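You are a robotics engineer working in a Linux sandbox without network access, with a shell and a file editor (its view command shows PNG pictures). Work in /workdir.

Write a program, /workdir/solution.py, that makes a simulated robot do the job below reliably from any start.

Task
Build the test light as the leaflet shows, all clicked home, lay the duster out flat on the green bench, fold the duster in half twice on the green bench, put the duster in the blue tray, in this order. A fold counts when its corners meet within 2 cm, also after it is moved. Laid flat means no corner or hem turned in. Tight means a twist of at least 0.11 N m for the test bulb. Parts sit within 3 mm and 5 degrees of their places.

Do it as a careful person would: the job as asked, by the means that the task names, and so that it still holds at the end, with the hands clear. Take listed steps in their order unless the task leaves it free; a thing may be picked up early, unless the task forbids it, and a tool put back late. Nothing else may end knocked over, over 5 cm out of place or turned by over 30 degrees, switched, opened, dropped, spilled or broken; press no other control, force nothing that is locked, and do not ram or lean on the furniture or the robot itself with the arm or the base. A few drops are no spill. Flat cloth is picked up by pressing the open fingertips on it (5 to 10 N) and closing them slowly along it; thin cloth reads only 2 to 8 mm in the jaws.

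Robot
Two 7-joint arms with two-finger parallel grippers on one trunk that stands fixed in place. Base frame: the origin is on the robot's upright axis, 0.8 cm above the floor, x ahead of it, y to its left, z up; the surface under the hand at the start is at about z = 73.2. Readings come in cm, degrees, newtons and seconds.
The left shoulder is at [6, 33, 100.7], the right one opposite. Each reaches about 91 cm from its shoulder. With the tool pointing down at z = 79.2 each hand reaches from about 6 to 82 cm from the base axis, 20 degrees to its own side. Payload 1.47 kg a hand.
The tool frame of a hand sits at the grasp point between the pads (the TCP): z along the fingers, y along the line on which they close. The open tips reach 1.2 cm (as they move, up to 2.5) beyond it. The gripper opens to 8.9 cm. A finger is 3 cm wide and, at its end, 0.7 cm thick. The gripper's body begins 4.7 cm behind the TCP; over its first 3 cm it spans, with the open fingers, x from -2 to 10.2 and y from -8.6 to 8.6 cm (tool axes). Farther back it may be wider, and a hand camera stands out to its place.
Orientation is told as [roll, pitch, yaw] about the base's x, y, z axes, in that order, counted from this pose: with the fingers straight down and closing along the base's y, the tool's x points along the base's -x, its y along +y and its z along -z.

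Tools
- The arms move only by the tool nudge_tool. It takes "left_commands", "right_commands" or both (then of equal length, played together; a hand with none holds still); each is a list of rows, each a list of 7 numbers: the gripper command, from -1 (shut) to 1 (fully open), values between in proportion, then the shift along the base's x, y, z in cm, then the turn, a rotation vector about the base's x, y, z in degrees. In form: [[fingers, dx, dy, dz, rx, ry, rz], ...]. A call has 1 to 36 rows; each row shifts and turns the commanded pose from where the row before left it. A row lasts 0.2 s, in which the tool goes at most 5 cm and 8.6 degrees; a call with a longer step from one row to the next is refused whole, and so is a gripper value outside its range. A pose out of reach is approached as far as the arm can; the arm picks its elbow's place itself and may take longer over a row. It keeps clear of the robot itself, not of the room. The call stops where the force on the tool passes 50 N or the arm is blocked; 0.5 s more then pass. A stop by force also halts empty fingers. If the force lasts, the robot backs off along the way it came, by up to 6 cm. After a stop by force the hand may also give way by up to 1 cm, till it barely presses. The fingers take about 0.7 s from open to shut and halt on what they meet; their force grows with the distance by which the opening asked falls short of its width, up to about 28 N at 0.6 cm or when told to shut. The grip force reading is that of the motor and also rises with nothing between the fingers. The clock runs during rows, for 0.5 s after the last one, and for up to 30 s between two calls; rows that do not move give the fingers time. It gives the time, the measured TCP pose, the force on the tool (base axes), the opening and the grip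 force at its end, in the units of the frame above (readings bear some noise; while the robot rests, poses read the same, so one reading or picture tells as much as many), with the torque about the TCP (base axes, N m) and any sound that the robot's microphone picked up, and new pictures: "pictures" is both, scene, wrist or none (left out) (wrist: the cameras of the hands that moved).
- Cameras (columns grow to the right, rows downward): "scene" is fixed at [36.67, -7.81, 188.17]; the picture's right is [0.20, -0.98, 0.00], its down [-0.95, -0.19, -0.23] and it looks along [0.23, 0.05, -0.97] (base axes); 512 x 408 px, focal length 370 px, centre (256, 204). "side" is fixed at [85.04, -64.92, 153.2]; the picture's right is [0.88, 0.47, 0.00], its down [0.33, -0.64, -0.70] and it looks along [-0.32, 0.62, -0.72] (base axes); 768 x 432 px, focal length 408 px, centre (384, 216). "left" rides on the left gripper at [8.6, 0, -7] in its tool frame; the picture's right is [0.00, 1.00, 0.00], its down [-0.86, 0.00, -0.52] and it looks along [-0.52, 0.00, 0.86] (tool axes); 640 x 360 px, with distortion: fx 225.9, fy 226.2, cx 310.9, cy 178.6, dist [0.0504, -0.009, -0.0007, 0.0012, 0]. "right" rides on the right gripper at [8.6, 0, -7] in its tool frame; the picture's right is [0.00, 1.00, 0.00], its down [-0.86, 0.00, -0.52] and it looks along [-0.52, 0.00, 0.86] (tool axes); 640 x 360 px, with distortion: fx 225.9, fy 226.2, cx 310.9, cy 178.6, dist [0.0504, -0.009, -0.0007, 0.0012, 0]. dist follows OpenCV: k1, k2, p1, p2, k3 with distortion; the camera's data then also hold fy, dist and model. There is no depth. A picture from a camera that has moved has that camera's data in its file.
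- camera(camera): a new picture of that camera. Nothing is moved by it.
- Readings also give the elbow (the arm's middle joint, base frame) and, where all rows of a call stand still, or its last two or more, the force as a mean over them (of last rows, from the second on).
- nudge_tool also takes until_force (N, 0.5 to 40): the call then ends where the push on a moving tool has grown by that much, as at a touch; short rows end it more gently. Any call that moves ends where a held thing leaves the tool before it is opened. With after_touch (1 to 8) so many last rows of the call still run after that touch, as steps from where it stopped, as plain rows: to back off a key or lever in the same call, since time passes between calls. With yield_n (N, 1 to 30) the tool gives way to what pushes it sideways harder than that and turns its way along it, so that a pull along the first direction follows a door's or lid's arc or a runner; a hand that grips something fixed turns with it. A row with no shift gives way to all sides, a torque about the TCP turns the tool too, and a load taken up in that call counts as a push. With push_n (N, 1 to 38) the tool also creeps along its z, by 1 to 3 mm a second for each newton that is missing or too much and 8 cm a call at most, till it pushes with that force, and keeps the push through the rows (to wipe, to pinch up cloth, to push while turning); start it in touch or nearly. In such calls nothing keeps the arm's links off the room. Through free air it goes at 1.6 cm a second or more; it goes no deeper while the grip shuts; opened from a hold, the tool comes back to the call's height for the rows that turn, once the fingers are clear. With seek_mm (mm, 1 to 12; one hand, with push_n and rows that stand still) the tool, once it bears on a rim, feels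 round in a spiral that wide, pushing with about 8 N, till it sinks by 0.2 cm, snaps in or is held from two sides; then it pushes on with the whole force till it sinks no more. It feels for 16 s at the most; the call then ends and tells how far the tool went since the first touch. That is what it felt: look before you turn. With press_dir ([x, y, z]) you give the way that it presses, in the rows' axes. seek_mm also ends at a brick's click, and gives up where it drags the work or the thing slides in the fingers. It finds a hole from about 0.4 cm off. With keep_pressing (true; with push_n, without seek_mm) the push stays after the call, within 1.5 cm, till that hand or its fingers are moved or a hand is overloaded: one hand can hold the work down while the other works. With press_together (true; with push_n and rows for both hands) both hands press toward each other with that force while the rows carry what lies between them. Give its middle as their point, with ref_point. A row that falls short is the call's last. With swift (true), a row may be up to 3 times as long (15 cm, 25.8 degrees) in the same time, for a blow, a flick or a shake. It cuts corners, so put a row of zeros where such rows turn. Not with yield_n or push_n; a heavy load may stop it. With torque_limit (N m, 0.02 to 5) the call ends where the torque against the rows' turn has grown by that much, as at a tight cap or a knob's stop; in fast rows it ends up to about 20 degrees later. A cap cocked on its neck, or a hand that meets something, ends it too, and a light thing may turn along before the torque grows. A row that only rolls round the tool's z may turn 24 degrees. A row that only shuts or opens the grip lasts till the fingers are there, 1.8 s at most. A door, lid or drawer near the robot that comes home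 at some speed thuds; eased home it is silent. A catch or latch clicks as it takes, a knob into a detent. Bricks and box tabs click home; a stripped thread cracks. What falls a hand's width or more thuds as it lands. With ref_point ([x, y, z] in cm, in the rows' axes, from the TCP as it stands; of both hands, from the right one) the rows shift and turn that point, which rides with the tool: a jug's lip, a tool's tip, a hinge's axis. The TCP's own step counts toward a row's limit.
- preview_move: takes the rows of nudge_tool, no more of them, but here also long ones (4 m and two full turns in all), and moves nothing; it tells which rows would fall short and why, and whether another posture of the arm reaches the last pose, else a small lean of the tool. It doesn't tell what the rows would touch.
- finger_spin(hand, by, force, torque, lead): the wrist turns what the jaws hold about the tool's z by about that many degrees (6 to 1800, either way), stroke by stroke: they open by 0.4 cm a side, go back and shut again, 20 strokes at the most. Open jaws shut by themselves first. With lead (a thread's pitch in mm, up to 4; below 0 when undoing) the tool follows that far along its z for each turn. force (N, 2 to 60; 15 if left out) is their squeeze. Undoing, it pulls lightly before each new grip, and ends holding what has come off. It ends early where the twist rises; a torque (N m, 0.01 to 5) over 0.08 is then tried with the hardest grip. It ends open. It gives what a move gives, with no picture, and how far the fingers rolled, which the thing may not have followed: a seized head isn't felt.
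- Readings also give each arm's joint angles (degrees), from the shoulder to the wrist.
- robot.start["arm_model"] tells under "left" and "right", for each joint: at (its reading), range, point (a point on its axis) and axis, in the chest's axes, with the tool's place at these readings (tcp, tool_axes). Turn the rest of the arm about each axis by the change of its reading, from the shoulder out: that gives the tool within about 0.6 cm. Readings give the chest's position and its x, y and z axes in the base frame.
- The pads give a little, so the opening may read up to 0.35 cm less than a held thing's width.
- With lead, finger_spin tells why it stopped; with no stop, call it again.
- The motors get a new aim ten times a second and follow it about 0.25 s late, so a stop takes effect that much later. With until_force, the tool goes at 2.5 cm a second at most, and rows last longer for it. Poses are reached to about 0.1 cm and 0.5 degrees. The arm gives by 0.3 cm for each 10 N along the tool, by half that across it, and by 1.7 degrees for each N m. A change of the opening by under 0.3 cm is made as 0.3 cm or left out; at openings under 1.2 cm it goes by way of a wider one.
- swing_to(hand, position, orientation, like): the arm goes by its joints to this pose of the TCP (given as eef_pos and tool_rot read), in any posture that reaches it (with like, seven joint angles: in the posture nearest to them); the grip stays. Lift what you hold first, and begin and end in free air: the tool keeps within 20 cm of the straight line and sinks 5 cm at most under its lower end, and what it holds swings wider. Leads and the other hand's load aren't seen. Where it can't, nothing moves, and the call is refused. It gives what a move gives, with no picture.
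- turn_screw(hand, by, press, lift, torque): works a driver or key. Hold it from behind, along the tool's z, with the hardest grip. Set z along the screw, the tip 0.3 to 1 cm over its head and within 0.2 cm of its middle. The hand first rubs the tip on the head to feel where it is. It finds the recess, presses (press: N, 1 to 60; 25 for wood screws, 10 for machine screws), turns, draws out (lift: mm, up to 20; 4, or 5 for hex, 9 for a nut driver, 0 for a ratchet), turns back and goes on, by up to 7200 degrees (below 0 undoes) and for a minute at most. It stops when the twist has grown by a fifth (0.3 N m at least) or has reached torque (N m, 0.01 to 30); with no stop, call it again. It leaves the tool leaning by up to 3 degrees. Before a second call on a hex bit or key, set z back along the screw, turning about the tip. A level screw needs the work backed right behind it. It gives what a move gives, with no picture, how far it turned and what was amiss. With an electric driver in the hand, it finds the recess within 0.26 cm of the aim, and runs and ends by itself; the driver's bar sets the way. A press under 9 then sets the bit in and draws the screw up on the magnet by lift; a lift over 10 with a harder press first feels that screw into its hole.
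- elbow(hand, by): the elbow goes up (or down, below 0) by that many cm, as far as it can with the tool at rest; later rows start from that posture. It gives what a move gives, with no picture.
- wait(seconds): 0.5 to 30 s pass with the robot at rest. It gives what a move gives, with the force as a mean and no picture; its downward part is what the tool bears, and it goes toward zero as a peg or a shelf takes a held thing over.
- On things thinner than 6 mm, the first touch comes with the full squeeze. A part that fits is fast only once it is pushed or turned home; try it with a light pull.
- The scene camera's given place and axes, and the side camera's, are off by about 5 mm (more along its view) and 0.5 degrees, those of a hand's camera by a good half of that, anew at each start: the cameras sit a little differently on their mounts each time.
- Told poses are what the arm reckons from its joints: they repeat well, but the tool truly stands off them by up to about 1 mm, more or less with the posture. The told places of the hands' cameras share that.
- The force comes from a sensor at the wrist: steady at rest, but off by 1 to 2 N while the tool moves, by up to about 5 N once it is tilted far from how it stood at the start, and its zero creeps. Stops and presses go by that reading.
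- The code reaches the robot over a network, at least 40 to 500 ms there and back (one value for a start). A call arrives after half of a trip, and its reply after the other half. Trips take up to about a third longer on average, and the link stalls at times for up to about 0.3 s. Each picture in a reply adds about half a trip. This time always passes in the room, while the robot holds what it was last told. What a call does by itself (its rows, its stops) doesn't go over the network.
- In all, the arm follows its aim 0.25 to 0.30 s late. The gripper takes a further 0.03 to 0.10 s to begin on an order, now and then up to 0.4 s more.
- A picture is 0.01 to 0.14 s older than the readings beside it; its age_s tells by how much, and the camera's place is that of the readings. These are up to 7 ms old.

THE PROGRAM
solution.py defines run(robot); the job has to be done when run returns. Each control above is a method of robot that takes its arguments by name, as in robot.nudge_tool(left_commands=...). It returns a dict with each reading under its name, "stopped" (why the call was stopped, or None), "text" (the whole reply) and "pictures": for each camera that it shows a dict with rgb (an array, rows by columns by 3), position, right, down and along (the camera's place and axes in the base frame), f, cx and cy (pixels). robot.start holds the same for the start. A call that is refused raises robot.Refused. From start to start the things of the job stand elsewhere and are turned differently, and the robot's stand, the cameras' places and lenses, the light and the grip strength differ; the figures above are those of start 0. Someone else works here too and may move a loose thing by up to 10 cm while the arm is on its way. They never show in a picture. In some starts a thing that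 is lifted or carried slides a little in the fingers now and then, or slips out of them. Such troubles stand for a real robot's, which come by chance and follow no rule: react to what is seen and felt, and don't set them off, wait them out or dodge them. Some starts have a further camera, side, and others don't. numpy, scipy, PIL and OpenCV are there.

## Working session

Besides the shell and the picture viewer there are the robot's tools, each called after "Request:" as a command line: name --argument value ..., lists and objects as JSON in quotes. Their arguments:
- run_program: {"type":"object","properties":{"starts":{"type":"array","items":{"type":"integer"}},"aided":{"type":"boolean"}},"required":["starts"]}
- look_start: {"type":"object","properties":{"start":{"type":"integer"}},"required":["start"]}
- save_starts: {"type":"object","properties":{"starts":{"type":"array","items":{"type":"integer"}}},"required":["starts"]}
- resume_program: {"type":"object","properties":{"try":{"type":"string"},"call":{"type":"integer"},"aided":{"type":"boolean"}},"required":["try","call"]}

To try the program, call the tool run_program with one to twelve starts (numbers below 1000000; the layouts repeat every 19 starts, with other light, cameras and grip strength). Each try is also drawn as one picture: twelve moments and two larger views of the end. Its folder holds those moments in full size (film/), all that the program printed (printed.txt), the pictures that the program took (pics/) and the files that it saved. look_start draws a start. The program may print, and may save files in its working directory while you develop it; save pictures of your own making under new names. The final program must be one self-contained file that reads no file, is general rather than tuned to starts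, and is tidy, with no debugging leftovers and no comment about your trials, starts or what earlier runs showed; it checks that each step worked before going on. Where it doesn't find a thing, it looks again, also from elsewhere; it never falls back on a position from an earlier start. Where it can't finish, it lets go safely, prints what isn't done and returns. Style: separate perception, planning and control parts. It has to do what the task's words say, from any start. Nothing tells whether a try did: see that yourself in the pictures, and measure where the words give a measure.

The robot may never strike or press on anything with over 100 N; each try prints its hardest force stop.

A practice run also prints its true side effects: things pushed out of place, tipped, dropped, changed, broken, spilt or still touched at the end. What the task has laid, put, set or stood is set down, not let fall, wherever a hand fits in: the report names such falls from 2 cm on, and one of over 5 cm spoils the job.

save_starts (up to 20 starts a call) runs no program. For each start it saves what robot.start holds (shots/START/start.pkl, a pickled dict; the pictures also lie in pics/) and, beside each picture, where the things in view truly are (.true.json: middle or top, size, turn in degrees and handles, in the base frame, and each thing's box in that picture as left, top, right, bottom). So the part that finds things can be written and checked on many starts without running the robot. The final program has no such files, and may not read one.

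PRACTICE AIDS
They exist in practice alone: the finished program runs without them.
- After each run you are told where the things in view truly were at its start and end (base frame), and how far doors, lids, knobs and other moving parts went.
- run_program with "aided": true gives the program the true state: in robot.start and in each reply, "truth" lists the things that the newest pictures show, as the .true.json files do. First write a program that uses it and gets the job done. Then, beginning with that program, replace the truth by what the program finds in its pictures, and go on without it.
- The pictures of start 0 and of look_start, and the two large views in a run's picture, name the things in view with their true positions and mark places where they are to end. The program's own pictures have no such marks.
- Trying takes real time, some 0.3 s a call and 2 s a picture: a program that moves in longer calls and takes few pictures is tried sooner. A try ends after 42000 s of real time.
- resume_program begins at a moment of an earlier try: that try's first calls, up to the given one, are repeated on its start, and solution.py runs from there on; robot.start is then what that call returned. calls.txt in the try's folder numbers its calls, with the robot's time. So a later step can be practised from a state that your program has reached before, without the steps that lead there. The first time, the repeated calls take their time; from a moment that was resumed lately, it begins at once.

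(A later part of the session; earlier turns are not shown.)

```bash
cd /workdir && for r in 019 020 021; do echo == $r; cut -c1-170 runs/${r}_start0/log.txt | head -32; done; sed -n 25,66p runs/017_start0/calls.txt | cut -c1-200
```

```text
== 019
  34 wait [8.7] -142.0 0 H [4.2] 163.0 [ 0.04  5.45 11.43] F [-0.3 -0.4  8.9] T [-0.02  0.01  0.  ] 
  38 push [8.7] -142.0 0 H [4.2] 163.0 [ 0.05  5.46 11.4 ] F [-0.7 -1.  24.5] T [0.04 0.   0.  ] heard: pop
  40 turn [8.6] -173.0 0 H [4.2] 163.0 [ 0.    5.44 11.32] F [-1.4 -0.8 24.4] T [0.01 0.08 0.02] 
  43 turn [8.6] 155.0 0 H [4.2] 163.0 [-0.04  5.44 11.27] F [-1.   0.1 21.9] T [ 0.11 -0.02  0.04] 
  46 turn [8.6] 123.0 0 H [4.2] 163.0 [-0.07  5.45 11.19] F [-2.1 -0.9 23.6] T [0.03 0.01 0.03] 
  49 turn [8.5] 91.0 0 H [4.2] 163.0 [-0.09  5.5  11.13] F [ 0.1  0.5 22. ] T [ 0.15 -0.01  0.02] 
  52 turn [8.5] 59.0 0 H [4.2] 163.0 [-0.08  5.52 11.03] F [-0.1  0.6 22.3] T [0.02 0.   0.02] 
  54 turn [8.5] 27.0 0 H [4.2] 163.0 [-0.05  5.56 11.  ] F [-0.8  0.8 23.4] T [ 0.05 -0.02  0.02] 
  57 turn [8.4] -5.0 0 H [4.2] 163.0 [-0.03  5.57 10.92] F [-0.7  0.3 23.4] T [0.01 0.01 0.05] 
  61 ease [8.6] -5.0 2 H [4.4] 163.0 [-0.2   5.35 11.07] F [ 1.1 -0.1  2.9] T [ 0.04 -0.03  0.01] 
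  63 open [8.6] -6.0 0 H [4.4] 162.0 [-0.28  5.33 10.88] F [ 0.  -0.4 -0.2] T [ 0.05 -0.01  0.01] 
  74 press [8.5] -5.0 2 H [4.3] 163.0 [ 0.26  5.51 14.79] F [-0.7 -1.3 36.3] T [0.01 0.03 0.  ] 
  78 ease [8.6] -5.0 1 H [4.4] 163.0 [-0.36  4.9  14.99] F [ 0.4 -0.5  2.1] T [ 0.11 -0.03  0.  ] 
  83 grip [8.6] -4.0 0 H [4.4] 164.0 [-0.    5.52 11.31] F [ 0.  -0.4 -0.4] T [ 0.08 -0.01  0.  ] 
  87 push [8.5] -4.0 1 H [4.3] 164.0 [ 0.16  5.59 11.26] F [-0.9 -1.3 24. ] T [-0.06  0.07  0.  ] 
  91 turn [8.5] -34.0 1 H [4.3] 159.0 [ 0.1   5.57 11.23] F [-1.  -1.4 22.7] T [0.01 0.06 0.  ] 
  95 turn [8.5] -64.0 1 H [4.3] 155.0 [ 0.12  5.54 11.2 ] F [-1.1 -1.4 23. ] T [0.01 0.03 0.  ] 
  99 turn [8.5] -94.0 1 H [4.3] 151.0 [ 0.2   5.54 11.16] F [ 0.2 -1.5 21.2] T [ 0.02 -0.13  0.01] 
 103 turn [8.4] -124.0 2 H [4.3] 147.0 [ 0.2   5.44 11.12] F [ 0.6 -1.1 20.1] T [-0.03 -0.13  0.  ] 
 107 turn [8.4] -154.0 3 H [4.3] 144.0 [ 0.23  5.27 11.09] F [-1.  -3.8 20.5] T [-0.27  0.02  0.02] 
 112 turn [8.4] 176.0 2 H [4.3] 142.0 [ 0.12  5.26 11.01] F [-1.7 -3.1 20. ] T [-0.21  0.09  0.03] 
 115 turn [8.4] 146.0 1 H [4.3] 140.0 [ 0.05  5.47 10.94] F [-3.1 -1.9 20.4] T [-0.1   0.21  0.  ] 
 117 step [8.4] 143.0 0 H [4.3] 139.0 [ 0.01  5.48 10.94] F [-3.5 -1.7 20.2] T [-0.11  0.24  0.01] 
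 119 step [8.4] 138.0 0 H [4.3] 138.0 [-0.    5.48 10.93] F [-2.3 -0.8 19.6] T [0.01 0.16 0.01] 
 121 step [8.4] 134.0 0 H [4.3] 138.0 [ 0.03  5.52 10.93] F [-2.9 -1.5 19.7] T [-0.07  0.19  0.  ] 
 123 step [8.4] 130.0 0 H [4.3] 137.0 [-0.    5.51 10.92] F [-2.8 -0.5 19.5] T [0.03 0.14 0.  ] 
 125 step [8.4] 126.0 0 H [4.3] 136.0 [-0.02  5.5  10.92] F [-2.  -0.3 18.1] T [0.06 0.16 0.01] 
 126 step [8.3] 123.0 0 H [4.3] 135.0 [ 0.04  5.53 10.91] F [-2.4 -1.  18.9] T [0.02 0.15 0.01] 
 128 step [8.3] 118.0 0 H [4.3] 134.0 [ 0.01  5.49 10.91] F [-2.5 -1.  18.6] T [0.01 0.13 0.01] 
 130 step [8.3] 115.0 0 H [4.3] 133.0 [ 0.05  5.52 10.91] F [-2.2 -0.7 18.6] T [0.   0.15 0.01] 
 132 step [8.3] 111.0 0 H [4.3] 133.0 [ 0.01  5.5  10.9 ] F [-1.1  0.  18.1] T [0.06 0.04 0.  ] 
 134 step [8.3] 106.0 0 H [4.3] 132.0 [ 0.03  5.51 10.9 ] F [-1.3  0.3 18.2] T [0.08 0.04 0.01] 
== 020
 126 turn [8.3] 28.0 5 H [4.4] 121.0 [-0.03  4.96 10.69] F [ 1.5 -3.6 17.3] T -0.01 right hand out of reach, approached as far as the arm can: row 14 (row 14: joint 7 at 
 130 open [8.3] 28.0 0 H [4.4] 121.0 [-0.16  4.94 10.76] F [-0.1 -0.5 -0.5] T 0.01 
 139 press [4.9] 4.0 90 H [5.] -175.0 [ 0.03  5.43 14.49] F [-0.1 -0.4 -0.3] T 0.01 
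 141 press [4.9] 4.0 90 H [5.] -175.0 [ 0.01  5.58 14.11] F [-0.3 -0.4 -0.4] T 0.0 
 142 press [4.9] 4.0 90 H [5.] -175.0 [-0.04  5.45 13.7 ] F [-0.1 -0.3 -0.4] T 0.01 
 143 press [4.9] 4.0 90 H [5.] -175.0 [-0.04  5.45 13.26] F [-0.1 -0.4 -0.2] T 0.01 
 145 press [4.9] 4.0 90 H [5.] -175.0 [ 0.05  5.57 12.93] F [-0.2 -0.3 -0.3] T 0.01 
 146 press [4.9] 4.0 90 H [5.] -175.0 [ 0.    5.43 12.52] F [ 0.  -0.4 -0.5] T 0.01 
 147 press [4.9] 4.0 90 H [5.] -175.0 [-0.04  5.53 12.06] F [-0.2 -0.3 -0.2] T 0.0 
 149 press [4.9] 4.0 90 H [5.] -175.0 [-0.02  5.53 11.64] F [ 0.  -0.4 -0.4] T 0.0 
 150 press [4.9] 4.0 90 H [5.] -175.0 [ 0.05  5.44 11.33] F [-0.1 -0.4 -0.4] T 0.0 
 151 press [4.9] 4.0 90 H [5.] -175.0 [ 0.06  5.54 10.93] F [-0.1 -0.5 -0.2] T 0.01 
 152 press [4.9] 4.0 90 H [5.] -175.0 [-0.06  5.48 10.47] F [ 0.  -0.4 -0.4] T 0.01 
 154 press [4.9] 4.0 90 H [5.] -175.0 [ 0.03  5.49 10.08] F [ 0.  -0.5 -0.5] T 0.01 
 156 off [4.9] 4.0 90 H [5.] -175.0 [ 1.25  6.29 13.08] F [ 0.  -0.5 -0.5] T 0.0 
 160 grip [4.9] 4.0 90 H [5.] -175.0 [-0.02  5.52 10.95] F [-0.1 -0.3 -0.4] T 0.01 
 166 turn [4.9] 4.0 90 H [5.] -175.0 [-0.01  5.53 11.03] F [-0.2 -0.8 -0.7] T 0.01 
 167 step [4.9] 4.0 90 H [5.] -175.0 [-0.    5.5  10.96] F [-0.3 -0.6 -0.4] T 0.01 
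 168 step [4.9] 4.0 90 H [5.] -175.0 [ 0.06  5.52 11.06] F [ 0.  -0.6 -0.3] T 0.01 
 170 step [4.9] 4.0 90 H [5.] -175.0 [ 0.04  5.55 10.95] F [ 0.  -0.4 -0.6] T 0.01 
 171 step [4.9] 4.0 90 H [5.] -175.0 [ 0.01  5.5  11.02] F [ 0.  -0.5 -0.7] T 0.01 
 172 step [4.9] 4.0 90 H [5.] -175.0 [-0.    5.53 11.02] F [-0.1 -0.7 -0.5] T 0.02 
 173 step [4.9] 4.0 90 H [5.] -175.0 [-0.    5.53 11.03] F [-0.1 -0.5 -0.6] T 0.0 
 175 step [4.9] 4.0 90 H [5.] -175.0 [ 0.02  5.51 11.04] F [ 0.1 -0.5 -0.3] T 0.0 
 176 step [4.9] 4.0 90 H [5.] -175.0 [ 0.01  5.54 10.95] F [-0.3 -0.5 -0.5] T 0.01 
 177 open [4.9] 4.0 90 H [5.] -175.0 [-0.    5.54 11.03] F [-0.1 -0.6 -0.6] T 0.01 
 188 press [4.9] 4.0 90 H [5.] -175.0 [-0.04  5.45 14.44] F [ 0.  -0.5 -0.4] T 0.02 
 189 press [4.9] 4.0 90 H [5.] -175.0 [ 0.01  5.46 14.13] F [ 0.  -0.4 -0.6] T 0.01 
 191 press [4.9] 4.0 90 H [5.] -175.0 [ 0.    5.58 13.7 ] F [-0.3 -0.3 -0.4] T 0.01 
 192 press [4.9] 4.0 90 H [5.] -175.0 [ 0.02  5.47 13.25] F [-0.3 -0.4 -0.5] T 0.01 
 193 press [4.9] 4.0 90 H [5.] -175.0 [ 0.04  5.49 12.91] F [-0.1 -0.2 -0.6] T 0.02 
 194 press [4.9] 4.0 90 H [5.] -175.0 [-0.03  5.55 12.52] F [-0.2 -0.6 -0.7] T 0.02 
== 021
  10 open [8.3] 89.0 0 H [4.4] 127.0 [-0.19  5.24 10.79] F [-0.1 -0.6 -0.4] T 0.01 
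  19 press [8.3] 89.0 0 H [4.4] 127.0 [ 0.02  5.52 14.65] F [-0.2 -0.5  1.4] T 0.01 
  21 press [8.3] 89.0 0 H [4.4] 127.0 [ 0.03  5.58 14.62] F [-0.8 -1.1  7. ] T 0.01 
  23 press [8.3] 89.0 0 H [4.3] 127.0 [ 0.02  5.47 14.6 ] F [-0.6 -0.3 11.4] T 0.01 
  25 press [8.3] 89.0 1 H [4.3] 127.0 [-0.08  5.46 14.58] F [ 0.  -0.9 16.5] T 0.0 
  27 press [8.3] 89.0 1 H [4.3] 127.0 [-0.1   5.47 14.6 ] F [-0.1 -1.4 20.5] T 0.0 
  29 press [8.3] 89.0 0 H [4.3] 127.0 [-0.04  5.43 14.59] F [-1.1 -1.1 26. ] T 0.0 
  31 press [8.3] 89.0 1 H [4.3] 127.0 [-0.15  5.44 14.55] F [-1.1 -1.1 29.8] T 0.0 
  32    # 21 nudge_tool STOPPED stopped in row 2 (right hand): the force on the tool passed its limit at 50 N (the readings are from after the stop); the commanded pose i
  33 press [8.2] 89.0 1 H [4.2] 127.0 [-0.11  5.39 14.55] F [-0.3 -0.8  1.2] T 0.01 stopped in row 2 (right hand): the force on the tool passed its limit at 50 N (the rea
  35 press [8.3] 89.0 1 H [4.4] 127.0 [ 0.12  5.64 14.64] F [-1.5 -1.7  8.8] T 0.01 
  37 press [8.3] 89.0 0 H [4.3] 127.0 [-0.04  5.45 14.56] F [-1.  -1.4 13.4] T 0.01 
  40 press [8.3] 89.0 1 H [4.3] 127.0 [-0.08  5.47 14.54] F [-1.2 -1.6 17.6] T 0.0 
  42 press [8.3] 89.0 2 H [4.3] 127.0 [-0.05  5.5  14.53] F [-0.4 -1.1 20.9] T 0.01 
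  45 off [8.3] 90.0 0 H [4.4] 128.0 [ 0.75  5.88 15.78] F [-0.2 -0.4 -0.6] T 0.01 
  51 grip [8.3] 90.0 0 H [4.4] 128.0 [-0.    5.54 11.  ] F [-0.1 -0.4 -0.6] T 0.0 
  62 turn [8.3] -60.0 0 H [4.4] -22.0 [ 0.    5.55 10.99] F [ 0.  -0.8 -0.5] T 0.0 
  64 step [8.3] -64.0 0 H [4.4] -25.0 [ 0.    5.55 10.99] F [ 0.  -0.7 -0.5] T 0.0 
  66 step [8.3] -68.0 0 H [4.4] -30.0 [ 0.    5.55 10.99] F [-0.1 -0.7 -0.5] T 0.0 
  68 step [8.3] -72.0 0 H [4.4] -33.0 [ 0.04  5.53 10.99] F [ 0.  -0.5 -0.6] T 0.01 
  69 step [8.3] -76.0 0 H [4.4] -38.0 [-0.    5.54 10.99] F [ 0.  -1.1 -0.4] T 0.02 
  71 step [8.3] -80.0 0 H [4.4] -42.0 [ 0.01  5.51 10.99] F [-0.3 -0.6 -0.3] T 0.01 
  73 step [8.3] -84.0 0 H [4.4] -46.0 [-0.02  5.56 10.99] F [-0.1 -1.6 -0.3] T 0.01 
  75 step [8.3] -88.0 0 H [4.4] -50.0 [-0.02  5.56 10.99] F [ 0.1 -2.2 -0.5] T 0.01 
  77 step [8.3] -92.0 0 H [4.4] -53.0 [-0.03  5.55 10.99] F [ 0.1 -0.9 -0.5] T 0.0 
  79 open [8.3] -92.0 0 H [4.4] -53.0 [-0.03  5.55 10.99] F [-0.2 -0.5 -0.5] T 0.01 
  92 press [8.3] -92.0 0 H [4.4] -53.0 [ 0.04  5.5  14.61] F [ 0.  -0.7  3. ] T 0.02 
  94 press [8.3] -92.0 1 H [4.4] -53.0 [-0.1   5.38 14.59] F [0.9 0.1 7.6] T 0.01 
  96 press [8.3] -92.0 0 H [4.3] -53.0 [-0.05  5.43 14.59] F [ 0.4 -0.4 13. ] T 0.02 
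  98 press [8.3] -92.0 1 H [4.3] -53.0 [-0.05  5.37 14.57] F [ 0.4 -0.3 18.6] T 0.01 
 101 press [8.3] -92.0 1 H [4.3] -54.0 [-0.15  5.35 14.55] F [ 0.5 -0.7 24. ] T 0.01 
 103 press [8.3] -92.0 0 H [4.3] -54.0 [-0.08  5.37 14.55] F [-0.7 -1.2 29.5] T 0.01 
25 48.1 s nudge_tool
26 48.2 s camera
27 61.9 s nudge_tool
28 62.0 s camera
29 64.4 s nudge_tool
30 65.6 s nudge_tool
31 66.6 s nudge_tool
32 66.7 s camera
33 68.4 s wait
34 68.5 s camera
35 68.6 s camera
36 68.8 s camera
37 69.9 s nudge_tool
38 72.7 s swing_to
39 74.0 s nudge_tool
40 75.9 s nudge_tool
41 78.0 s nudge_tool
42 78.1 s camera
43 82.5 s nudge_tool
44 82.6 s camera
45 84.4 s nudge_tool
46 84.5 s camera
47 85.8 s nudge_tool
48 85.9 s camera
49 90.4 s nudge_tool
50 92.0 s wait
51 92.1 s camera
52 92.2 s camera
53 92.4 s camera
54 92.6 s camera
55 95.5 s nudge_tool
56 97.3 s nudge_tool
57 97.4 s camera
58 102.4 s nudge_tool
59 102.5 s camera
60 104.1 s nudge_tool
61 104.2 s camera
62 105.9 s nudge_tool
63 106.0 s camera
64 109.0 s nudge_tool
65 109.1 s camera
66 111.4 s nudge_tool
```

```bash
cd /workdir && for r in 012 013 014; do echo == $r; cut -c1-170 runs/${r}_start0/log.txt | head -30; done; cat runs/019_start0/printed.txt | tail -20 | cut -c1-250; ls runs/019_start0
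```

```text
== 012
  12 6 pick bulb holder [-10.81  -6.48   2.  ] -111.0 0 tip [-10.86  -6.51   2.26] w 3.35 F [0.1 0.2 0.1] T [-0.04  0.    0.  ] right joints allow a turn about the tool's
  19 9 over bulb holder [-0.01  5.41  5.5 ] 163.0 0 tip [0.01 5.48 5.66] w 3.31 F [ 0.2  0.1 -0.3] T [-0.02  0.02  0.  ] right joints allow a turn about the tool's z of: 
  22 11 touch bulb holder [0.08 5.51 4.8 ] 163.0 0 tip [0.07 5.52 5.04] w 3.31 F [ 0.1 -0.2  0.3] T [0.   0.03 0.  ] right joints allow a turn about the tool's z of: [170
  33    # 12 nudge_tool STOPPED stopped in row 3 (right hand): it sank and bears again, or is held from two sides; the commanded pose is now the measured one
  34 13 seek bulb holder [-0.2   5.19  4.4 ] 163.0 1 tip [-0.21  5.19  4.56] w 3.31 F [-0.1 -0.5  1.3] T [0.01 0.   0.  ] right joints allow a turn about the tool's z of:
  37 14 push bulb holder [-0.19  5.09  4.2 ] 163.0 0 tip [-0.04  5.13  4.02] w 3.28 F [-15.2 -10.5  35.8] T [-0.22  0.45  0.15] right joints allow a turn about the tool's
  42 17 left bulb holder [-0.19  5.09  4.2 ] 163.0 0 tip [-0.19  5.19  9.76] w 4.39 F [0.1 0.  0. ] T [-0.01  0.01  0.  ] right joints allow a turn about the tool's z of:
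  48 21 pick skirt ring [-9.97 14.53  0.9 ] -20.0 0 tip [-10.07  14.51   0.37] w 4.45 F [ 0.2  0.2 -0.1] T [-0.02  0.01  0.01] right joints allow a turn about the tool's 
  53 24 over skirt ring [0.19 5.42 7.8 ] -20.0 0 tip [0.13 5.46 7.25] w 4.45 F [ 0.2  0.1 -0.2] T [-0.02  0.03  0.  ] right joints allow a turn about the tool's z of: [17
  56 26 touch skirt ring [0.28 5.53 7.1 ] -20.0 0 tip [0.22 5.51 6.6 ] w 4.45 F [0.2 0.  0.4] T [-0.01  0.03  0.  ] right joints allow a turn about the tool's z of: [170.
  80    # 27 nudge_tool STOPPED stopped in row 3 (right hand): it sank and bears again, or is held from two sides; the commanded pose is now the measured one
  81 28 seek skirt ring [-0.3   5.19  4.9 ] -20.0 0 tip [-0.29  5.21  4.39] w 4.45 F [-0.3 -0.9  1.4] T [0.   0.01 0.  ] right joints allow a turn about the tool's z of: 
  84    # 29 nudge_tool STOPPED stopped in row 8 (right hand): the force on the tool passed its limit at 50 N (the readings are from after the stop); the commanded pose i
  84 29 push skirt ring [-0.2   5.19  5.  ] -19.0 1 tip [0.2  5.22 2.85] w 4.39 F [-0.1 -0.5  0.5] T [-0.01 -0.02  0.01] right joints allow a turn about the tool's z of: 
  87 32 left skirt ring [-0.2   5.19  4.9 ] -19.0 1 tip [ 0.18  5.16 10.93] w 5.6 F [ 0.   0.  -0.6] T [-0.02 -0.01  0.01] right joints allow a turn about the tool's z of
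  95 39 pick test bulb [-12.35   1.24   1.9 ] -149.0 80 tip [-13.04   2.71   0.84] w 4.45 F [ 0.1 -0.2  0.1] T [0.04 0.02 0.  ] right joints allow a turn about the tool's
 103 42 laid test bulb [-12.2   13.38   1.9 ] -22.0 80 tip [-13.06  12.     1.27] w 6.99 F [-0.1  0.1 -0.3] T [-0.01 -0.02 -0.01] right joints allow a turn about the tool
 107 45 tiltpick test bulb [-12.2   13.38   1.9 ] -22.0 80 tip [-12.66  12.71   1.43] w 4.45 F [0.1 0.  0.2] T [-0.06  0.05 -0.03] right joints allow a turn about the too
 113 47 over test bulb [-1.04  5.84 10.9 ] 18.0 5 tip [-1.4   5.25 11.56] w 4.45 F [ 0.3 -0.2 -0.6] T [ 0.03  0.04 -0.01] right hand out of reach, approached as far as th
 116 49 touch test bulb [-0.82  5.55 10.2 ] 18.0 4 tip [-1.2   4.99 10.85] w 4.45 F [-0.1 -0.2  0.4] T [0.01 0.02 0.02] right joints allow a turn about the tool's z of: [
 118 51 let go test bulb [-0.3   5.19 10.  ] 17.0 9 tip [-1.17  5.22 11.14] w 6.47 F [ 0.1 -0.3 -0.5] T [0.02 0.02 0.01] right joints allow a turn about the tool's z of: 
 122 53 upright test bulb [0.24 4.72 9.7 ] 1.0 18 tip [-0.18  5.07 10.68] w 6.47 F [ 0.1 -0.3 -0.2] T [ 0.01  0.01 -0.02] right joints allow a turn about the tool's z of:
 139    # 54 finger_spin STOPPED it has come off its thread and is still held
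 140 55 spin test bulb [-0.19  5.09  8.7 ] -139.0 0 tip [-0.19  5.   10.58] w 4.24 F [ 0.  -0.2 -0.3] T [0.   0.01 0.  ] heard: pop | stops so far: 1, the hardest at 50 N
== 013
  99 5 press ring [0.   5.47 5.1 ] -18.0 6 tip [0.25 5.67 5.75] w 4.0 F [-12.1  -6.4  36.1] 
 102 7 left ring [0.19 5.69 5.2 ] -20.0 11 tip [0.04 5.57 7.52] w 4.72 F [ 0.3 -0.2 -0.3] heard: pop
 103    # 8 nudge_tool STOPPED stopped in row 1 (right hand): the held thing left the tool; the commanded pose is now the measured one
== 014
  12 6 tiltpick bulb [-12.35   1.4    1.9 ] -149.0 80 tip [-12.55   2.19   1.69] w 4.39 F [ 0.2 -0.3  2.8] 
  18 8 over bulb [-0.21  5.56 10.6 ] -148.0 10 tip [ 0.07  5.9  11.2 ] w 4.39 F [-0.3  0.3 -0.4] 
  21 10 touch bulb [-0.31  5.55 10.  ] -148.0 10 tip [ 0.07  5.86 10.72] w 4.39 F [0.3 0.2 0.3] stopped in row 6 (right hand): the force on the tool changed by as much as
  23 12 let go bulb [0.72 5.22 9.1 ] -143.0 15 tip [ 0.04  5.66 11.19] w 7.05 F [-0.1 -0.2  0. ] 
  27 14 upright bulb [0.72 5.22 9.1 ] -143.0 15 tip [0.09 5.58 9.97] w 7.05 F [ 0.  -0.2 -0.3] 
  35    # 15 finger_spin STOPPED it has come off its thread and is still held
  35 16 spin bulb [-0.01  5.57  8.6 ] 132.0 0 tip [0.03 5.51 9.34] w 4.39 F [ 0.2 -0.4  0.2] heard: pop | fingers rolled: 86.0 | strokes: 2 | stopped: it has come off its
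  47    # 23 nudge_tool STOPPED stopped in row 12 (right hand): the force on the tool passed its limit at 50 N (the readings are from after the stop); the commanded pose 
calls.txt
film
film.png
log.txt
pics
printed.txt
solution.py
```

```bash
cd /workdir && cat >> dev/hooks.py <<'E'
def heard(r): return ' '.join(l for l in r['text'].split('\n') if l.startswith('heard'))
E
cat > dev/e3.py <<'E'
def run(robot):
    L,l,r,F=rig(robot)
    pos=lambda n:apply(inverse(F),TRUTH[n]['centre'])
    def rep(tag,x,see=False,n='test bulb'):
        s=''
        if see: l.view(); s=f"B {pos(n)[2]:.1f} {TRUTH[n]['yaw']} H {pos('bulb holder')[2]:.1f} {TRUTH['bulb holder']['yaw']} R {pos('skirt ring')[2]:.1f} {TRUTH['skirt ring']['yaw']}"
        log(tag,r.pose[:3,3],'F',r.read('wrist_force'),'T',r.read('ft_torque')[2],heard(x),s); return x
    rep('open',r.fingers(7,7),1)
    r.move(raised(r.pose,5),pose_of([0,5.5,16],attitude(150))); r.fingers(1.5,1.5); r.commanded=None; r.move(pose_of([0,5.5,15.3],attitude(150)),opening=1.5)
    for i in range(12):
        d=np.r_[[0,5.5]-r.pose[:2,3]-heading(r.outward(r.pose[:2,3]))*.2*(r.read('wrist_force')[2]>2),-.4]
        x=rep('press',r.play([r.row(np.eye(4),pose_of(d/2))]*2))
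        if r.read('wrist_force')[2]>33: break
    rep('wait',L.call('wait',seconds=3),1)
    x=r.play([r.row(np.eye(4),pose_of(np.r_[heading(30)*.25,.5]))]*6); rep('off',x,1); r.commanded=None; rep('up',r.move(raised(r.pose,1.5)))
    r.fingers(7,7); r.commanded=None
    r.move(pose_of([0,5.48,11.4],attitude(150))); rep('grip',r.fingers(4.8,0,0),1)
    for i in range(10):
        x=r.play([r.row(np.eye(4),pose_of([0,0,-.4*8/360],turn(-UP*8)))]*3); rep('step',x,i%3==0)
    rep('open',r.fingers(7,7),1)
E
./build.sh dev/e3.py
```

```text
(no output)
```

Request:
resume_program --try "017_start0" --call 62 --aided true

```text
start 0: the program ran to its end; ended at 149 s after 42 calls; force stops 0; side effects: none; picture: runs/022_start0/film.png
truly, at the start (base frame, cm): skirt ring middle [49.9, 7.2, 74.1], turned -20.0 degrees; bulb holder middle [47.7, -13.7, 75.2], turned -111.0 degrees; test bulb middle [46.7, -5.9, 75.1], turned -150.0 degrees; switch module middle [41.1, -17.2, 74.4], turned -87.0 degrees; fuse bridge middle [73.8, -14.7, 73.9], turned 166.0 degrees; pilot neon middle [56.5, 2.7, 73.9], turned -66.0 degrees; probe terminal middle [74.8, -7.2, 73.9], turned -104.0 degrees; duster middle [63.7, 20.2, 75.1], its own corners [[54.6, 23.7, 73.3], [59.8, 17.1, 73.3], [67.5, 6.4, 74.4], [69.7, 28.3, 73.3]], 32% lying open; green bench top [69.8, -27.5, 73.2], turned -94.0 degrees; blue tray top [60.3, 47.0, 73.6], turned -94.0 degrees; solder reel middle [55.4, -38.4, 77.5], turned -94.0 degrees; folded beige shorts middle [52.0, -40.7, 75.6], turned -93.0 degrees; folded beige shorts middle [50.0, -42.1, 74.0], turned -96.0 degrees; red tape middle [48.3, -46.4, 77.4], turned -94.0 degrees
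truly, at the end (base frame, cm): skirt ring middle [59.1, -2.9, 78.3], turned 118.0 degrees; bulb holder middle [59.1, -2.9, 77.6], turned -60.0 degrees; test bulb middle [59.1, -2.9, 82.0], turned -14.0 degrees; switch module middle [41.1, -17.2, 74.4], turned -87.0 degrees; fuse bridge middle [73.8, -14.7, 73.9], turned 166.0 degrees; pilot neon middle [56.5, 2.7, 73.9], turned -66.0 degrees; probe terminal middle [74.8, -7.2, 73.9], turned -104.0 degrees; duster middle [63.7, 20.2, 75.1], its own corners [[54.6, 23.7, 73.3], [59.8, 17.1, 73.3], [67.5, 6.4, 74.4], [69.7, 28.3, 73.3]], 32% lying open; green bench top [69.8, -27.5, 73.2], turned -94.0 degrees; blue tray top [60.3, 47.0, 73.6], turned -94.0 degrees; blue tray middle [60.3, 47.0, 74.6], turned -94.0 degrees; leaflet middle [93.1, -8.1, 86.5], turned -97.0 degrees; solder reel middle [55.4, -38.4, 77.5], turned -94.0 degrees; folded beige shorts middle [52.0, -40.7, 75.6], turned -93.0 degrees; folded beige shorts middle [50.0, -42.1, 74.0], turned -96.0 degrees
```

```bash
cd /workdir && cut -c1-170 $(ls -d runs/*|tail -1)/log.txt
```

```text
   7 open [ 0.03  5.45 11.44] F [ 0.  -0.1 -0.4] T 0.0  B 8.7 -142.0 H 4.2 163.0 R 4.9 -19.0
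  12 press [ 0.    5.55 14.98] F [-1.1 -0.3  1.8] T -0.01  
  13 press [ 0.01  5.54 14.96] F [-2.   0.   5.8] T -0.01  
  14 press [-0.02  5.52 14.95] F [-0.9  0.3 10.7] T -0.02  
  15 press [-0.06  5.49 14.92] F [-0.9  0.8 15.7] T -0.02  
  17 press [-0.1   5.48 14.93] F [-0.4  1.  21.7] T 0.01 heard: pop 
  18 press [-0.09  5.46 14.93] F [-2.   0.3 26.4] T 0.01  
  19 press [-0.09  5.47 14.92] F [-2.5 -0.7 32. ] T 0.01  
  20 press [-0.11  5.44 14.91] F [-2.7 -0.6 37. ] T 0.0  
  25 wait [-0.11  5.44 14.91] F [-2.6 -0.6 37.1] T 0.0  B 8.7 -141.0 H 4.2 163.0 R 4.9 -19.0
  27    # 16 nudge_tool STOPPED stopped in row 6 (right hand): the held thing left the tool; the commanded pose is now the measured one
  28 off [ 0.66  5.58 15.2 ] F [-0.6 -0.1  2.3] T 0.0  B 8.9 -141.0 H 4.4 164.0 R 5.1 -18.0
  29 up [ 0.67  5.57 16.66] F [-0.1 -0.2 -0.4] T 0.0  
  34 grip [-0.01  5.45 11.39] F [ 0.1  0.  -0.3] T -0.01  B 8.8 -134.0 H 4.4 171.0 R 5.1 -11.0
  36 step [-0.01  5.45 11.39] F [ 0.  -0.1 -0.2] T 0.0  B 8.8 -158.0 H 4.4 147.0 R 5.1 -35.0
  37 step [ 0.01  5.43 11.39] F [0.2 0.  0.5] T 0.0  
  39 step [ 0.02  5.48 11.38] F [-0.3 -0.4  1.9] T 0.0  
  41 step [-0.03  5.49 11.38] F [-0.5 -0.2  2.7] T 0.01  B 8.8 130.0 H 4.4 75.0 R 5.1 -107.0
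  43 step [-0.    5.49 11.38] F [-0.3  0.   2. ] T 0.01  
  44 step [-0.01  5.54 11.39] F [-0.7  0.3  3.5] T 0.02  
  47 step [ 0.01  5.52 11.39] F [-1.   0.1  4.1] T 0.0  B 8.8 58.0 H 4.4 3.0 R 5.1 -179.0
  48 step [-0.01  5.52 11.39] F [0.3 0.5 3.4] T 0.0  
  50 step [ 0.03  5.5  11.39] F [-0.6  0.2  3.2] T 0.01  
  52 step [ 0.04  5.52 11.38] F [0.4 0.  4.4] T 0.01  B 8.8 -14.0 H 4.4 -60.0 R 5.1 118.0
  54 open [ 0.03  5.52 11.38] F [ 0.  -0.3 -0.3] T 0.01  B 8.8 -14.0 H 4.4 -60.0 R 5.1 118.0
```

```bash
cd /workdir && cat > dev/e3.py <<'E'
def run(robot):
    L,l,r,F=rig(robot)
    pos=lambda n:apply(inverse(F),TRUTH[n]['centre'])
    def rep(tag,x,see=False,n='test bulb'):
        s=''
        if see: l.view(); s=f"B {pos(n)[2]:.1f} {TRUTH[n]['yaw']} H {pos('bulb holder')[2]:.1f} {TRUTH['bulb holder']['yaw']}"
        log(tag,r.pose[:3,3],'F',r.read('wrist_force'),'T',r.read('ft_torque')[2],heard(x),s); return x
    rep('open',r.fingers(6,6),1)
    for k in range(4):
        r.commanded=None
        r.move(pose_of([0,5.48,11.4-.17*k],attitude(130))); rep('grip',r.fingers(4.8,0,0),1)
        for i in range(5):
            x=r.play([r.row(np.eye(4),pose_of([0,0,-.36*8/360],turn(-UP*8)))]*5,torque_limit=0.1); rep('step',x,i==4)
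            if x['stopped'] or 'pop' in heard(x): break
        if x['stopped']:
            for i in range(10):
                x=r.play([r.row(np.eye(4),pose_of([0,0,0],turn(-UP*3)))]); rep('small',x,1)
            break
        rep('open',r.fingers(6,6),1)
E
./build.sh dev/e3.py
```

```text
(no output)
```

Request:
resume_program --try "017_start0" --call 62 --aided true

```text
start 0: the program ran to its end; ended at 149 s after 36 calls; force stops 0; side effects: none; picture: runs/023_start0/film.png
truly, at the start (base frame, cm): skirt ring middle [49.9, 7.2, 74.1], turned -20.0 degrees; bulb holder middle [47.7, -13.7, 75.2], turned -111.0 degrees; test bulb middle [46.7, -5.9, 75.1], turned -150.0 degrees; switch module middle [41.1, -17.2, 74.4], turned -87.0 degrees; fuse bridge middle [73.8, -14.7, 73.9], turned 166.0 degrees; pilot neon middle [56.5, 2.7, 73.9], turned -66.0 degrees; probe terminal middle [74.8, -7.2, 73.9], turned -104.0 degrees; duster middle [63.7, 20.2, 75.1], its own corners [[54.6, 23.7, 73.3], [59.8, 17.1, 73.3], [67.5, 6.4, 74.4], [69.7, 28.3, 73.3]], 32% lying open; green bench top [69.8, -27.5, 73.2], turned -94.0 degrees; blue tray top [60.3, 47.0, 73.6], turned -94.0 degrees; solder reel middle [55.4, -38.4, 77.5], turned -94.0 degrees; folded beige shorts middle [52.0, -40.7, 75.6], turned -93.0 degrees; folded beige shorts middle [50.0, -42.1, 74.0], turned -96.0 degrees; red tape middle [48.3, -46.4, 77.4], turned -94.0 degrees
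truly, at the end (base frame, cm): skirt ring middle [59.1, -2.9, 78.1], turned -48.0 degrees; bulb holder middle [59.1, -2.9, 77.4], turned 134.0 degrees; test bulb middle [59.1, -2.9, 81.5], turned -142.0 degrees; switch module middle [41.1, -17.2, 74.4], turned -87.0 degrees; fuse bridge middle [73.8, -14.7, 73.9], turned 166.0 degrees; pilot neon middle [56.5, 2.7, 73.9], turned -66.0 degrees; probe terminal middle [74.8, -7.2, 73.9], turned -104.0 degrees; duster middle [63.7, 20.2, 75.1], its own corners [[54.6, 23.7, 73.3], [59.8, 17.1, 73.3], [67.5, 6.4, 74.4], [69.7, 28.3, 73.3]], 32% lying open; green bench top [69.8, -27.5, 73.2], turned -94.0 degrees; blue tray top [60.3, 47.0, 73.6], turned -94.0 degrees; blue tray middle [60.3, 47.0, 74.6], turned -94.0 degrees; leaflet middle [93.1, -8.1, 86.5], turned -97.0 degrees; solder reel middle [55.4, -38.4, 77.5], turned -94.0 degrees; folded beige shorts middle [52.0, -40.7, 75.6], turned -93.0 degrees; folded beige shorts middle [50.0, -42.1, 74.0], turned -96.0 degrees
```

```bash
cd /workdir && cut -c1-170 $(ls -d runs/*|tail -1)/log.txt
```

```text
   8 open [ 0.03  5.45 11.44] F [-0.1 -0.2 -0.2] T 0.0  B 8.7 -142.0 H 4.2 163.0
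  11 grip [-0.13  5.43 10.73] F [ 0.1 -0.2  2.1] T 0.0 heard: pop B 8.7 -142.0 H 4.3 163.0
  13 step [-0.14  5.46 10.72] F [0.4 1.3 2.1] T 0.0  
  15 step [-0.17  5.44 10.69] F [0.7 1.6 2.1] T 0.01  
  17 step [-0.12  5.51 10.61] F [0.4 2.5 2.3] T 0.02  
  20 step [-0.09  5.55 10.57] F [2.3 2.7 0.6] T 0.03  
  23 step [ 0.01  5.38 10.53] F [3.6 1.4 0.1] T 0.0  B 8.5 18.0 H 4.2 153.0
  25 open [-0.17  5.39 10.41] F [-0.1 -0.3 -0.3] T 0.0 heard: snap B 8.5 18.0 H 4.2 153.0
  31 grip [ 0.09  5.36 11.13] F [-0.1 -0.4 -0.2] T -0.01  B 8.5 18.0 H 4.2 153.0
  33 step [ 0.09  5.39 11.1 ] F [-0.3  0.3 -0.3] T 0.01 heard: pop 
  35 open [ 0.09  5.39 11.09] F [ 0.1 -0.2 -0.2] T 0.01 heard: snap B 8.4 -22.0 H 4.2 143.0
  39 grip [ 0.02  5.54 11.09] F [-0.1 -0.1 -0.3] T -0.01  B 8.4 -22.0 H 4.2 143.0
  41 step [ 0.02  5.54 11.05] F [ 0.2 -0.1  0. ] T -0.01  
  44 step [-0.    5.51 10.99] F [1.3 0.4 1.1] T -0.01 heard: pop 
  46 open [-0.03  5.5  10.94] F [ 0.  -0.1 -0.4] T 0.01 heard: snap B 8.4 -103.0 H 4.2 143.0
  50 grip [-0.04  5.48 10.92] F [-0.1 -0.4 -0.2] T 0.01  B 8.4 -103.0 H 4.2 143.0
  52 step [-0.02  5.43 10.91] F [-0.2 -0.3 -0.4] T 0.01 heard: pop 
  54 open [-0.02  5.52 10.88] F [ 0.  -0.1 -0.3] T 0.0  B 8.3 -142.0 H 4.2 134.0
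```

```bash
cd /workdir && tail -1 runs/023_start0/calls.txt; cat > dev/e3.py <<'E'
def run(robot):
    L,l,r,F=rig(robot)
    pos=lambda n:apply(inverse(F),TRUTH[n]['centre'])
    def rep(tag,x,see=False,n='test bulb'):
        s=''
        if see: l.view(); s=f"B {pos(n)[2]:.1f} {TRUTH[n]['yaw']} H {pos('bulb holder')[2]:.1f} {TRUTH['bulb holder']['yaw']} rel {wrap(TRUTH[n]['yaw']-TRUTH['bulb holder']['yaw'])}"
        log(tag,r.pose[:3,3],'%.1f'%azimuth_and_lean(r.pose)[0],'F',r.read('wrist_force'),'T',r.read('ft_torque')[2],heard(x),s); return x
    rep('start',robot.start,1)
    for k in range(6):
        r.commanded=None
        r.move(pose_of([0,5.48,10.9],attitude(100))); rep('grip',r.fingers(4.8,0,0))
        for i in range(12):
            x=r.play([r.row(np.eye(4),pose_of([0,0,-.36*8/360],turn(-UP*8)))]); rep('step',x,abs(r.read('ft_torque')[2])>.04)
            if x['stopped'] or 'pop' in heard(x): break
        rep('open',r.fingers(6,6),1)
E
./build.sh dev/e3.py
```

```text
98 148.5 s camera
```

Request:
resume_program --try "023_start0" --call 98 --aided true

```text
start 0: the program ran to its end; ended at 245 s after 102 calls; force stops 0; side effects: none; picture: runs/024_start0/film.png
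truly, at the start (base frame, cm): skirt ring middle [49.9, 7.2, 74.1], turned -20.0 degrees; bulb holder middle [47.7, -13.7, 75.2], turned -111.0 degrees; test bulb middle [46.7, -5.9, 75.1], turned -150.0 degrees; switch module middle [41.1, -17.2, 74.4], turned -87.0 degrees; fuse bridge middle [73.8, -14.7, 73.9], turned 166.0 degrees; pilot neon middle [56.5, 2.7, 73.9], turned -66.0 degrees; probe terminal middle [74.8, -7.2, 73.9], turned -104.0 degrees; duster middle [63.7, 20.2, 75.1], its own corners [[54.6, 23.7, 73.3], [59.8, 17.1, 73.3], [67.5, 6.4, 74.4], [69.7, 28.3, 73.3]], 32% lying open; green bench top [69.8, -27.5, 73.2], turned -94.0 degrees; blue tray top [60.3, 47.0, 73.6], turned -94.0 degrees; solder reel middle [55.4, -38.4, 77.5], turned -94.0 degrees; folded beige shorts middle [52.0, -40.7, 75.6], turned -93.0 degrees; folded beige shorts middle [50.0, -42.1, 74.0], turned -96.0 degrees; red tape middle [48.3, -46.4, 77.4], turned -94.0 degrees
truly, at the end (base frame, cm): skirt ring middle [59.1, -2.9, 78.1], turned 101.0 degrees; bulb holder middle [59.1, -2.9, 77.4], turned -77.0 degrees; test bulb middle [59.1, -2.9, 81.2], turned 1.0 degrees; switch module middle [41.1, -17.2, 74.4], turned -87.0 degrees; fuse bridge middle [73.8, -14.7, 73.9], turned 166.0 degrees; pilot neon middle [56.5, 2.7, 73.9], turned -66.0 degrees; probe terminal middle [74.8, -7.2, 73.9], turned -104.0 degrees; duster middle [63.7, 20.2, 75.1], its own corners [[54.6, 23.7, 73.3], [59.8, 17.1, 73.3], [67.5, 6.4, 74.4], [69.7, 28.3, 73.3]], 32% lying open; green bench top [69.8, -27.5, 73.2], turned -94.0 degrees; blue tray top [60.3, 47.0, 73.6], turned -94.0 degrees; blue tray middle [60.3, 47.0, 74.6], turned -94.0 degrees; leaflet middle [93.1, -8.1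, 86.5], turned -97.0 degrees; solder reel middle [55.4, -38.4, 77.5], turned -94.0 degrees; folded beige shorts middle [52.0, -40.7, 75.6], turned -93.0 degrees; folded beige shorts middle [50.0, -42.1, 74.0], turned -96.0 degrees
```

```bash
cd /workdir && cut -c1-170 $(ls -d runs/*|tail -1)/log.txt
```

```text
  46 start [-0.04  5.54 10.91] 90.2 F [ 0.2 -0.3 -0.2] T 0.0  B 8.3 -142.0 H 4.2 134.0 rel 84.0
  49 grip [ 0.    5.43 10.87] 99.7 F [ 0.  -0.2 -0.1] T 0.0  
  50 step [ 0.    5.45 10.87] 91.9 F [ 0.1  0.2 -0.5] T 0.01  
  51 step [ 0.01  5.45 10.87] 83.9 F [ 0.2  0.  -0.3] T 0.0  
  52 step [ 0.03  5.45 10.87] 75.7 F [ 0.1 -0.3 -0.2] T 0.01  
  54 step [ 0.02  5.46 10.87] 67.8 F [-0.2  0.  -0.3] T 0.0  
  55 step [-0.    5.49 10.86] 59.8 F [-0.9  0.5  1.2] T 0.0  
  56 step [ 0.01  5.43 10.85] 51.8 F [-0.9 -0.2  2.1] T 0.0  
  57 step [-0.01  5.47 10.85] 43.9 F [-0.5  0.1  2.2] T 0.01  
  58 step [-0.01  5.45 10.84] 35.7 F [-1.   0.2  3.2] T -0.01  
  59 step [-0.01  5.46 10.83] 27.9 F [-0.6  0.1  2.5] T 0.02  
  60 step [-0.01  5.46 10.82] 20.0 F [-0.8  0.   2.4] T 0.02  
  62 step [-0.01  5.45 10.82] 11.9 F [-0.7  1.1  2.1] T 0.03  
  63 step [-0.03  5.45 10.81] 3.8 F [-0.8  1.6  2.3] T 0.02  
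  65 open [-0.02  5.44 10.71] 3.8 F [ 0.  -0.4 -0.3] T 0.0  B 8.3 122.0 H 4.2 96.0 rel 26.0
  68 grip [ 0.05  5.42 11.02] 100.0 F [ 0.  -0.3 -0.3] T -0.01  
  70 step [ 0.04  5.48 11.02] 92.1 F [-0.1 -0.1 -0.3] T 0.01  
  71 step [-0.01  5.51 10.99] 84.1 F [ 0.1 -0.2 -0.4] T 0.0  
  72 step [ 0.03  5.48 11.01] 76.2 F [-0.9 -0.2  1.4] T 0.0  
  73 step [ 0.02  5.5  11.01] 68.1 F [-0.8 -0.2  2.2] T 0.03  
  74 step [ 0.02  5.51 11.  ] 60.2 F [-0.4 -0.4  2.2] T 0.03  
  75 step [ 0.01  5.47 10.99] 51.7 F [-0.5  0.1  2.6] T 0.03  
  76 step [ 0.    5.47 10.98] 44.0 F [-0.4 -0.2  2.5] T 0.02  
  77 step [-0.    5.48 10.97] 35.9 F [-0.4 -0.2  2.5] T 0.01  
  78 step [-0.01  5.49 10.97] 27.9 F [-0.4  0.1  2.3] T 0.03  
  79 step [ 0.    5.46 10.96] 19.9 F [-0.5 -0.2  2.2] T 0.02  
  80 step [-0.01  5.47 10.96] 12.1 F [-0.6 -0.1  2.1] T 0.02  
  81 step [-0.01  5.47 10.94] 4.2 F [-0.7  0.2  2.2] T 0.03  
  82 open [-0.01  5.46 10.85] 4.2 F [-0.2 -0.4 -0.2] T 0.01  B 8.2 26.0 H 4.2 74.0 rel -48.0
  86 grip [-0.01  5.42 10.87] 100.0 F [-0.1 -0.4 -0.1] T 0.0  
  87 step [-0.03  5.43 10.86] 92.1 F [-0.1 -0.3 -0.2] T 0.0  
  88 step [-0.02  5.46 10.86] 83.9 F [ 0.  -0.1 -0.3] T -0.01  
  89 step [ 0.    5.41 10.86] 75.9 F [-0.1 -0.5 -0.2] T 0.0  
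  90 step [-0.02  5.43 10.86] 67.8 F [ 0.1 -0.4 -0.2] T 0.0  
  92 step [-0.02  5.43 10.86] 59.9 F [-0.1 -0.5 -0.2] T 0.0  
  93 step [-0.04  5.45 10.86] 52.0 F [-0.1 -0.4 -0.3] T 0.0  
  94 step [-0.05  5.47 10.85] 44.0 F [-0.6 -0.9  1.9] T 0.03  
  95 step [-0.02  5.46 10.85] 36.0 F [-1.6  0.   2.1] T 0.01  
  96 step [-0.04  5.49 10.84] 28.1 F [-1.1  1.2  2.5] T 0.0  
  97 step [-0.04  5.49 10.83] 19.9 F [-1.1  1.5  2.5] T 0.06  B 8.2 -54.0 H 4.2 26.0 rel -80.0
  98 step [ 0.    5.45 10.84] 12.0 F [-2.   1.1  2.3] T 0.03  
  99 step [-0.01  5.47 10.83] 4.0 F [-1.1  0.9  1.8] T 0.01  
 101 open [ 0.01  5.45 10.76] 4.0 F [-0.1 -0.5 -0.2] T 0.01  B 8.2 -70.0 H 4.2 25.0 rel -95.0
 105 grip [ 0.01  5.4  10.86] 100.0 F [ 0.1 -0.4 -0.3] T 0.0  
 106 step [-0.01  5.46 10.85] 92.0 F [-0.1 -1.1 -0.2] T 0.01  
 108 step [-0.01  5.45 10.84] 84.0 F [ 0.  -0.5  0. ] T -0.01  
 109 step [ 0.02  5.46 10.84] 75.8 F [ 0.  -0.7 -0.1] T 0.0  
 110 step [-0.02  5.46 10.84] 68.0 F [-0.6 -0.5 -0.3] T 0.02  
 111 step [-0.03  5.45 10.84] 59.7 F [-2.  -0.8  0.3] T 0.01  
 112 step [-0.03  5.45 10.83] 51.9 F [-2.1 -1.   1.3] T 0.01  
 114 step [-0.04  5.46 10.83] 44.1 F [-2.1 -0.8  1.7] T 0.01  
 115 step [-0.04  5.47 10.82] 35.9 F [-1.8 -0.6  1.6] T 0.02  
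 116 step [-0.06  5.49 10.81] 27.9 F [-2.2  0.   1.5] T 0.02  
 117 step [-0.01  5.49 10.81] 20.1 F [-1.4  0.8  1.7] T 0.02  
 118 step [-0.01  5.46 10.81] 12.0 F [-1.3  0.2  1.9] T 0.0  
 120 step [-0.03  5.51 10.8 ] 3.9 F [-0.9  1.4  1.6] T 0.04  
 121 open [-0.01  5.39 10.73] 3.9 F [ 0.  -0.6 -0.5] T 0.0  B 8.1 -166.0 H 4.2 -18.0 rel -148.0
 126 grip [ 0.03  5.54 10.84] 100.0 F [-0.3 -0.5 -0.5] T 0.01  
 127 step [ 0.03  5.53 10.84] 91.9 F [-0.4 -0.4  0. ] T 0.01  
 128 step [ 0.03  5.53 10.84] 84.0 F [ 0.1 -0.4 -0.6] T 0.0  
 129 step [ 0.01  5.54 10.84] 76.1 F [-0.4 -0.4 -0.5] T 0.0  
 130 step [ 0.01  5.53 10.84] 68.1 F [-0.3 -0.2 -0.4] T 0.01  
 131 step [ 0.01  5.54 10.84] 60.1 F [-0.4 -0.2 -0.6] T 0.01  
 132 step [ 0.01  5.55 10.83] 52.3 F [-0.9 -0.4  1.3] T 0.0  
 133 step [ 0.02  5.54 10.82] 43.9 F [-0.8 -0.4  2.1] T 0.03  
 134 step [ 0.    5.55 10.81] 36.2 F [-0.7 -0.1  2. ] T 0.03  
 135 step [ 0.    5.56 10.8 ] 27.9 F [-0.7 -0.4  2. ] T 0.02  
 137 step [-0.01  5.56 10.8 ] 20.1 F [-0.3 -0.4  2.2] T 0.02  
 138 step [-0.01  5.56 10.79] 12.3 F [-0.5 -0.3  2. ] T 0.03  
 139 step [-0.01  5.56 10.78] 3.8 F [-0.4 -0.4  2.1] T 0.03  
 141 open [ 0.02  5.54 10.7 ] 3.8 F [-0.3 -0.4 -0.4] T 0.01  B 8.1 97.0 H 4.2 -59.0 rel 156.0
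 144 grip [ 0.04  5.46 11.03] 100.4 F [-0.7 -0.9  2. ] T 0.01  
 146 step [ 0.03  5.46 11.02] 92.4 F [-0.7 -0.7  2.3] T 0.04  
 147 step [ 0.03  5.46 11.01] 84.3 F [-0.9 -1.   2.4] T 0.03  
 148 step [ 0.02  5.46 11.01] 76.4 F [-0.9 -1.   2.3] T 0.04  
 149 step [ 0.01  5.46 11.  ] 68.1 F [-1.  -0.7  2.1] T 0.02  
 150 step [ 0.    5.47 10.99] 60.4 F [-0.9 -1.   2. ] T 0.02  
 151 step [-0.03  5.46 10.99] 52.1 F [-0.7 -0.6  2.2] T 0.03  
 152 step [-0.04  5.47 10.98] 44.0 F [-0.7 -0.5  2.4] T 0.03  
 153 step [-0.05  5.47 10.97] 36.1 F [-0.6  0.   2.1] T 0.02  
 154 step [-0.02  5.47 10.97] 28.4 F [-1.8  0.1  2.7] T 0.03  
 155 step [-0.02  5.45 10.97] 20.1 F [-0.8 -0.2  2.3] T 0.03  
 156 step [-0.05  5.49 10.97] 12.3 F [-1.  -0.5  2.1] T 0.04  
 157 step [ 0.01  5.46 10.98] 4.0 F [-0.3 -0.2  1.8] T 0.03  
 159 open [ 0.01  5.47 10.89] 4.0 F [-0.2 -0.5 -0.2] T 0.01  B 8.0 1.0 H 4.2 -77.0 rel 78.0
```

```bash
cd /workdir && cat > dev/e3h.py <<'E'
def setup(robot):
    L,l,r,F=rig(robot)
    pos=lambda n:apply(inverse(F),TRUTH[n]['centre'])
    def rep(tag,x,see=False,n='test bulb'):
        s=''
        if see: l.view(); s=f"B {pos(n)[2]:.1f} {TRUTH[n]['yaw']} H {pos('bulb holder')[2]:.1f} {TRUTH['bulb holder']['yaw']} rel {wrap(TRUTH[n]['yaw']-TRUTH['bulb holder']['yaw'])}"
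        log(tag,r.pose[:3,3],'%.1f'%azimuth_and_lean(r.pose)[0],'F',r.read('wrist_force'),'T',r.read('ft_torque')[2],heard(x),s); return x
    def rel(d=(0,0,0),a=0,n=1,**o): return r.play([r.row(np.eye(4),pose_of(d,turn(-UP*a)))]*n,**o)
    return L,l,r,rep,rel
E
cat > dev/e3.py <<'E'
def run(robot):
    L,l,r,rep,rel=setup(robot)
    rep('open',r.fingers(6,6))
    r.swing(pose_of([0,5.48,16],attitude(130))); r.move(pose_of([0,5.48,11.2],attitude(130))); rep('grip',r.fingers(4.8,0,0),1)
    for i in range(10):
        x=rep('pull',rel(np.r_[heading(r.outward(r.pose[:2,3]))*.07,.15],0,2))
        if heard(x): break
    rep('end',x,1)
E
./build.sh dev/e3h.py dev/e3.py
```

```text
(no output)
```

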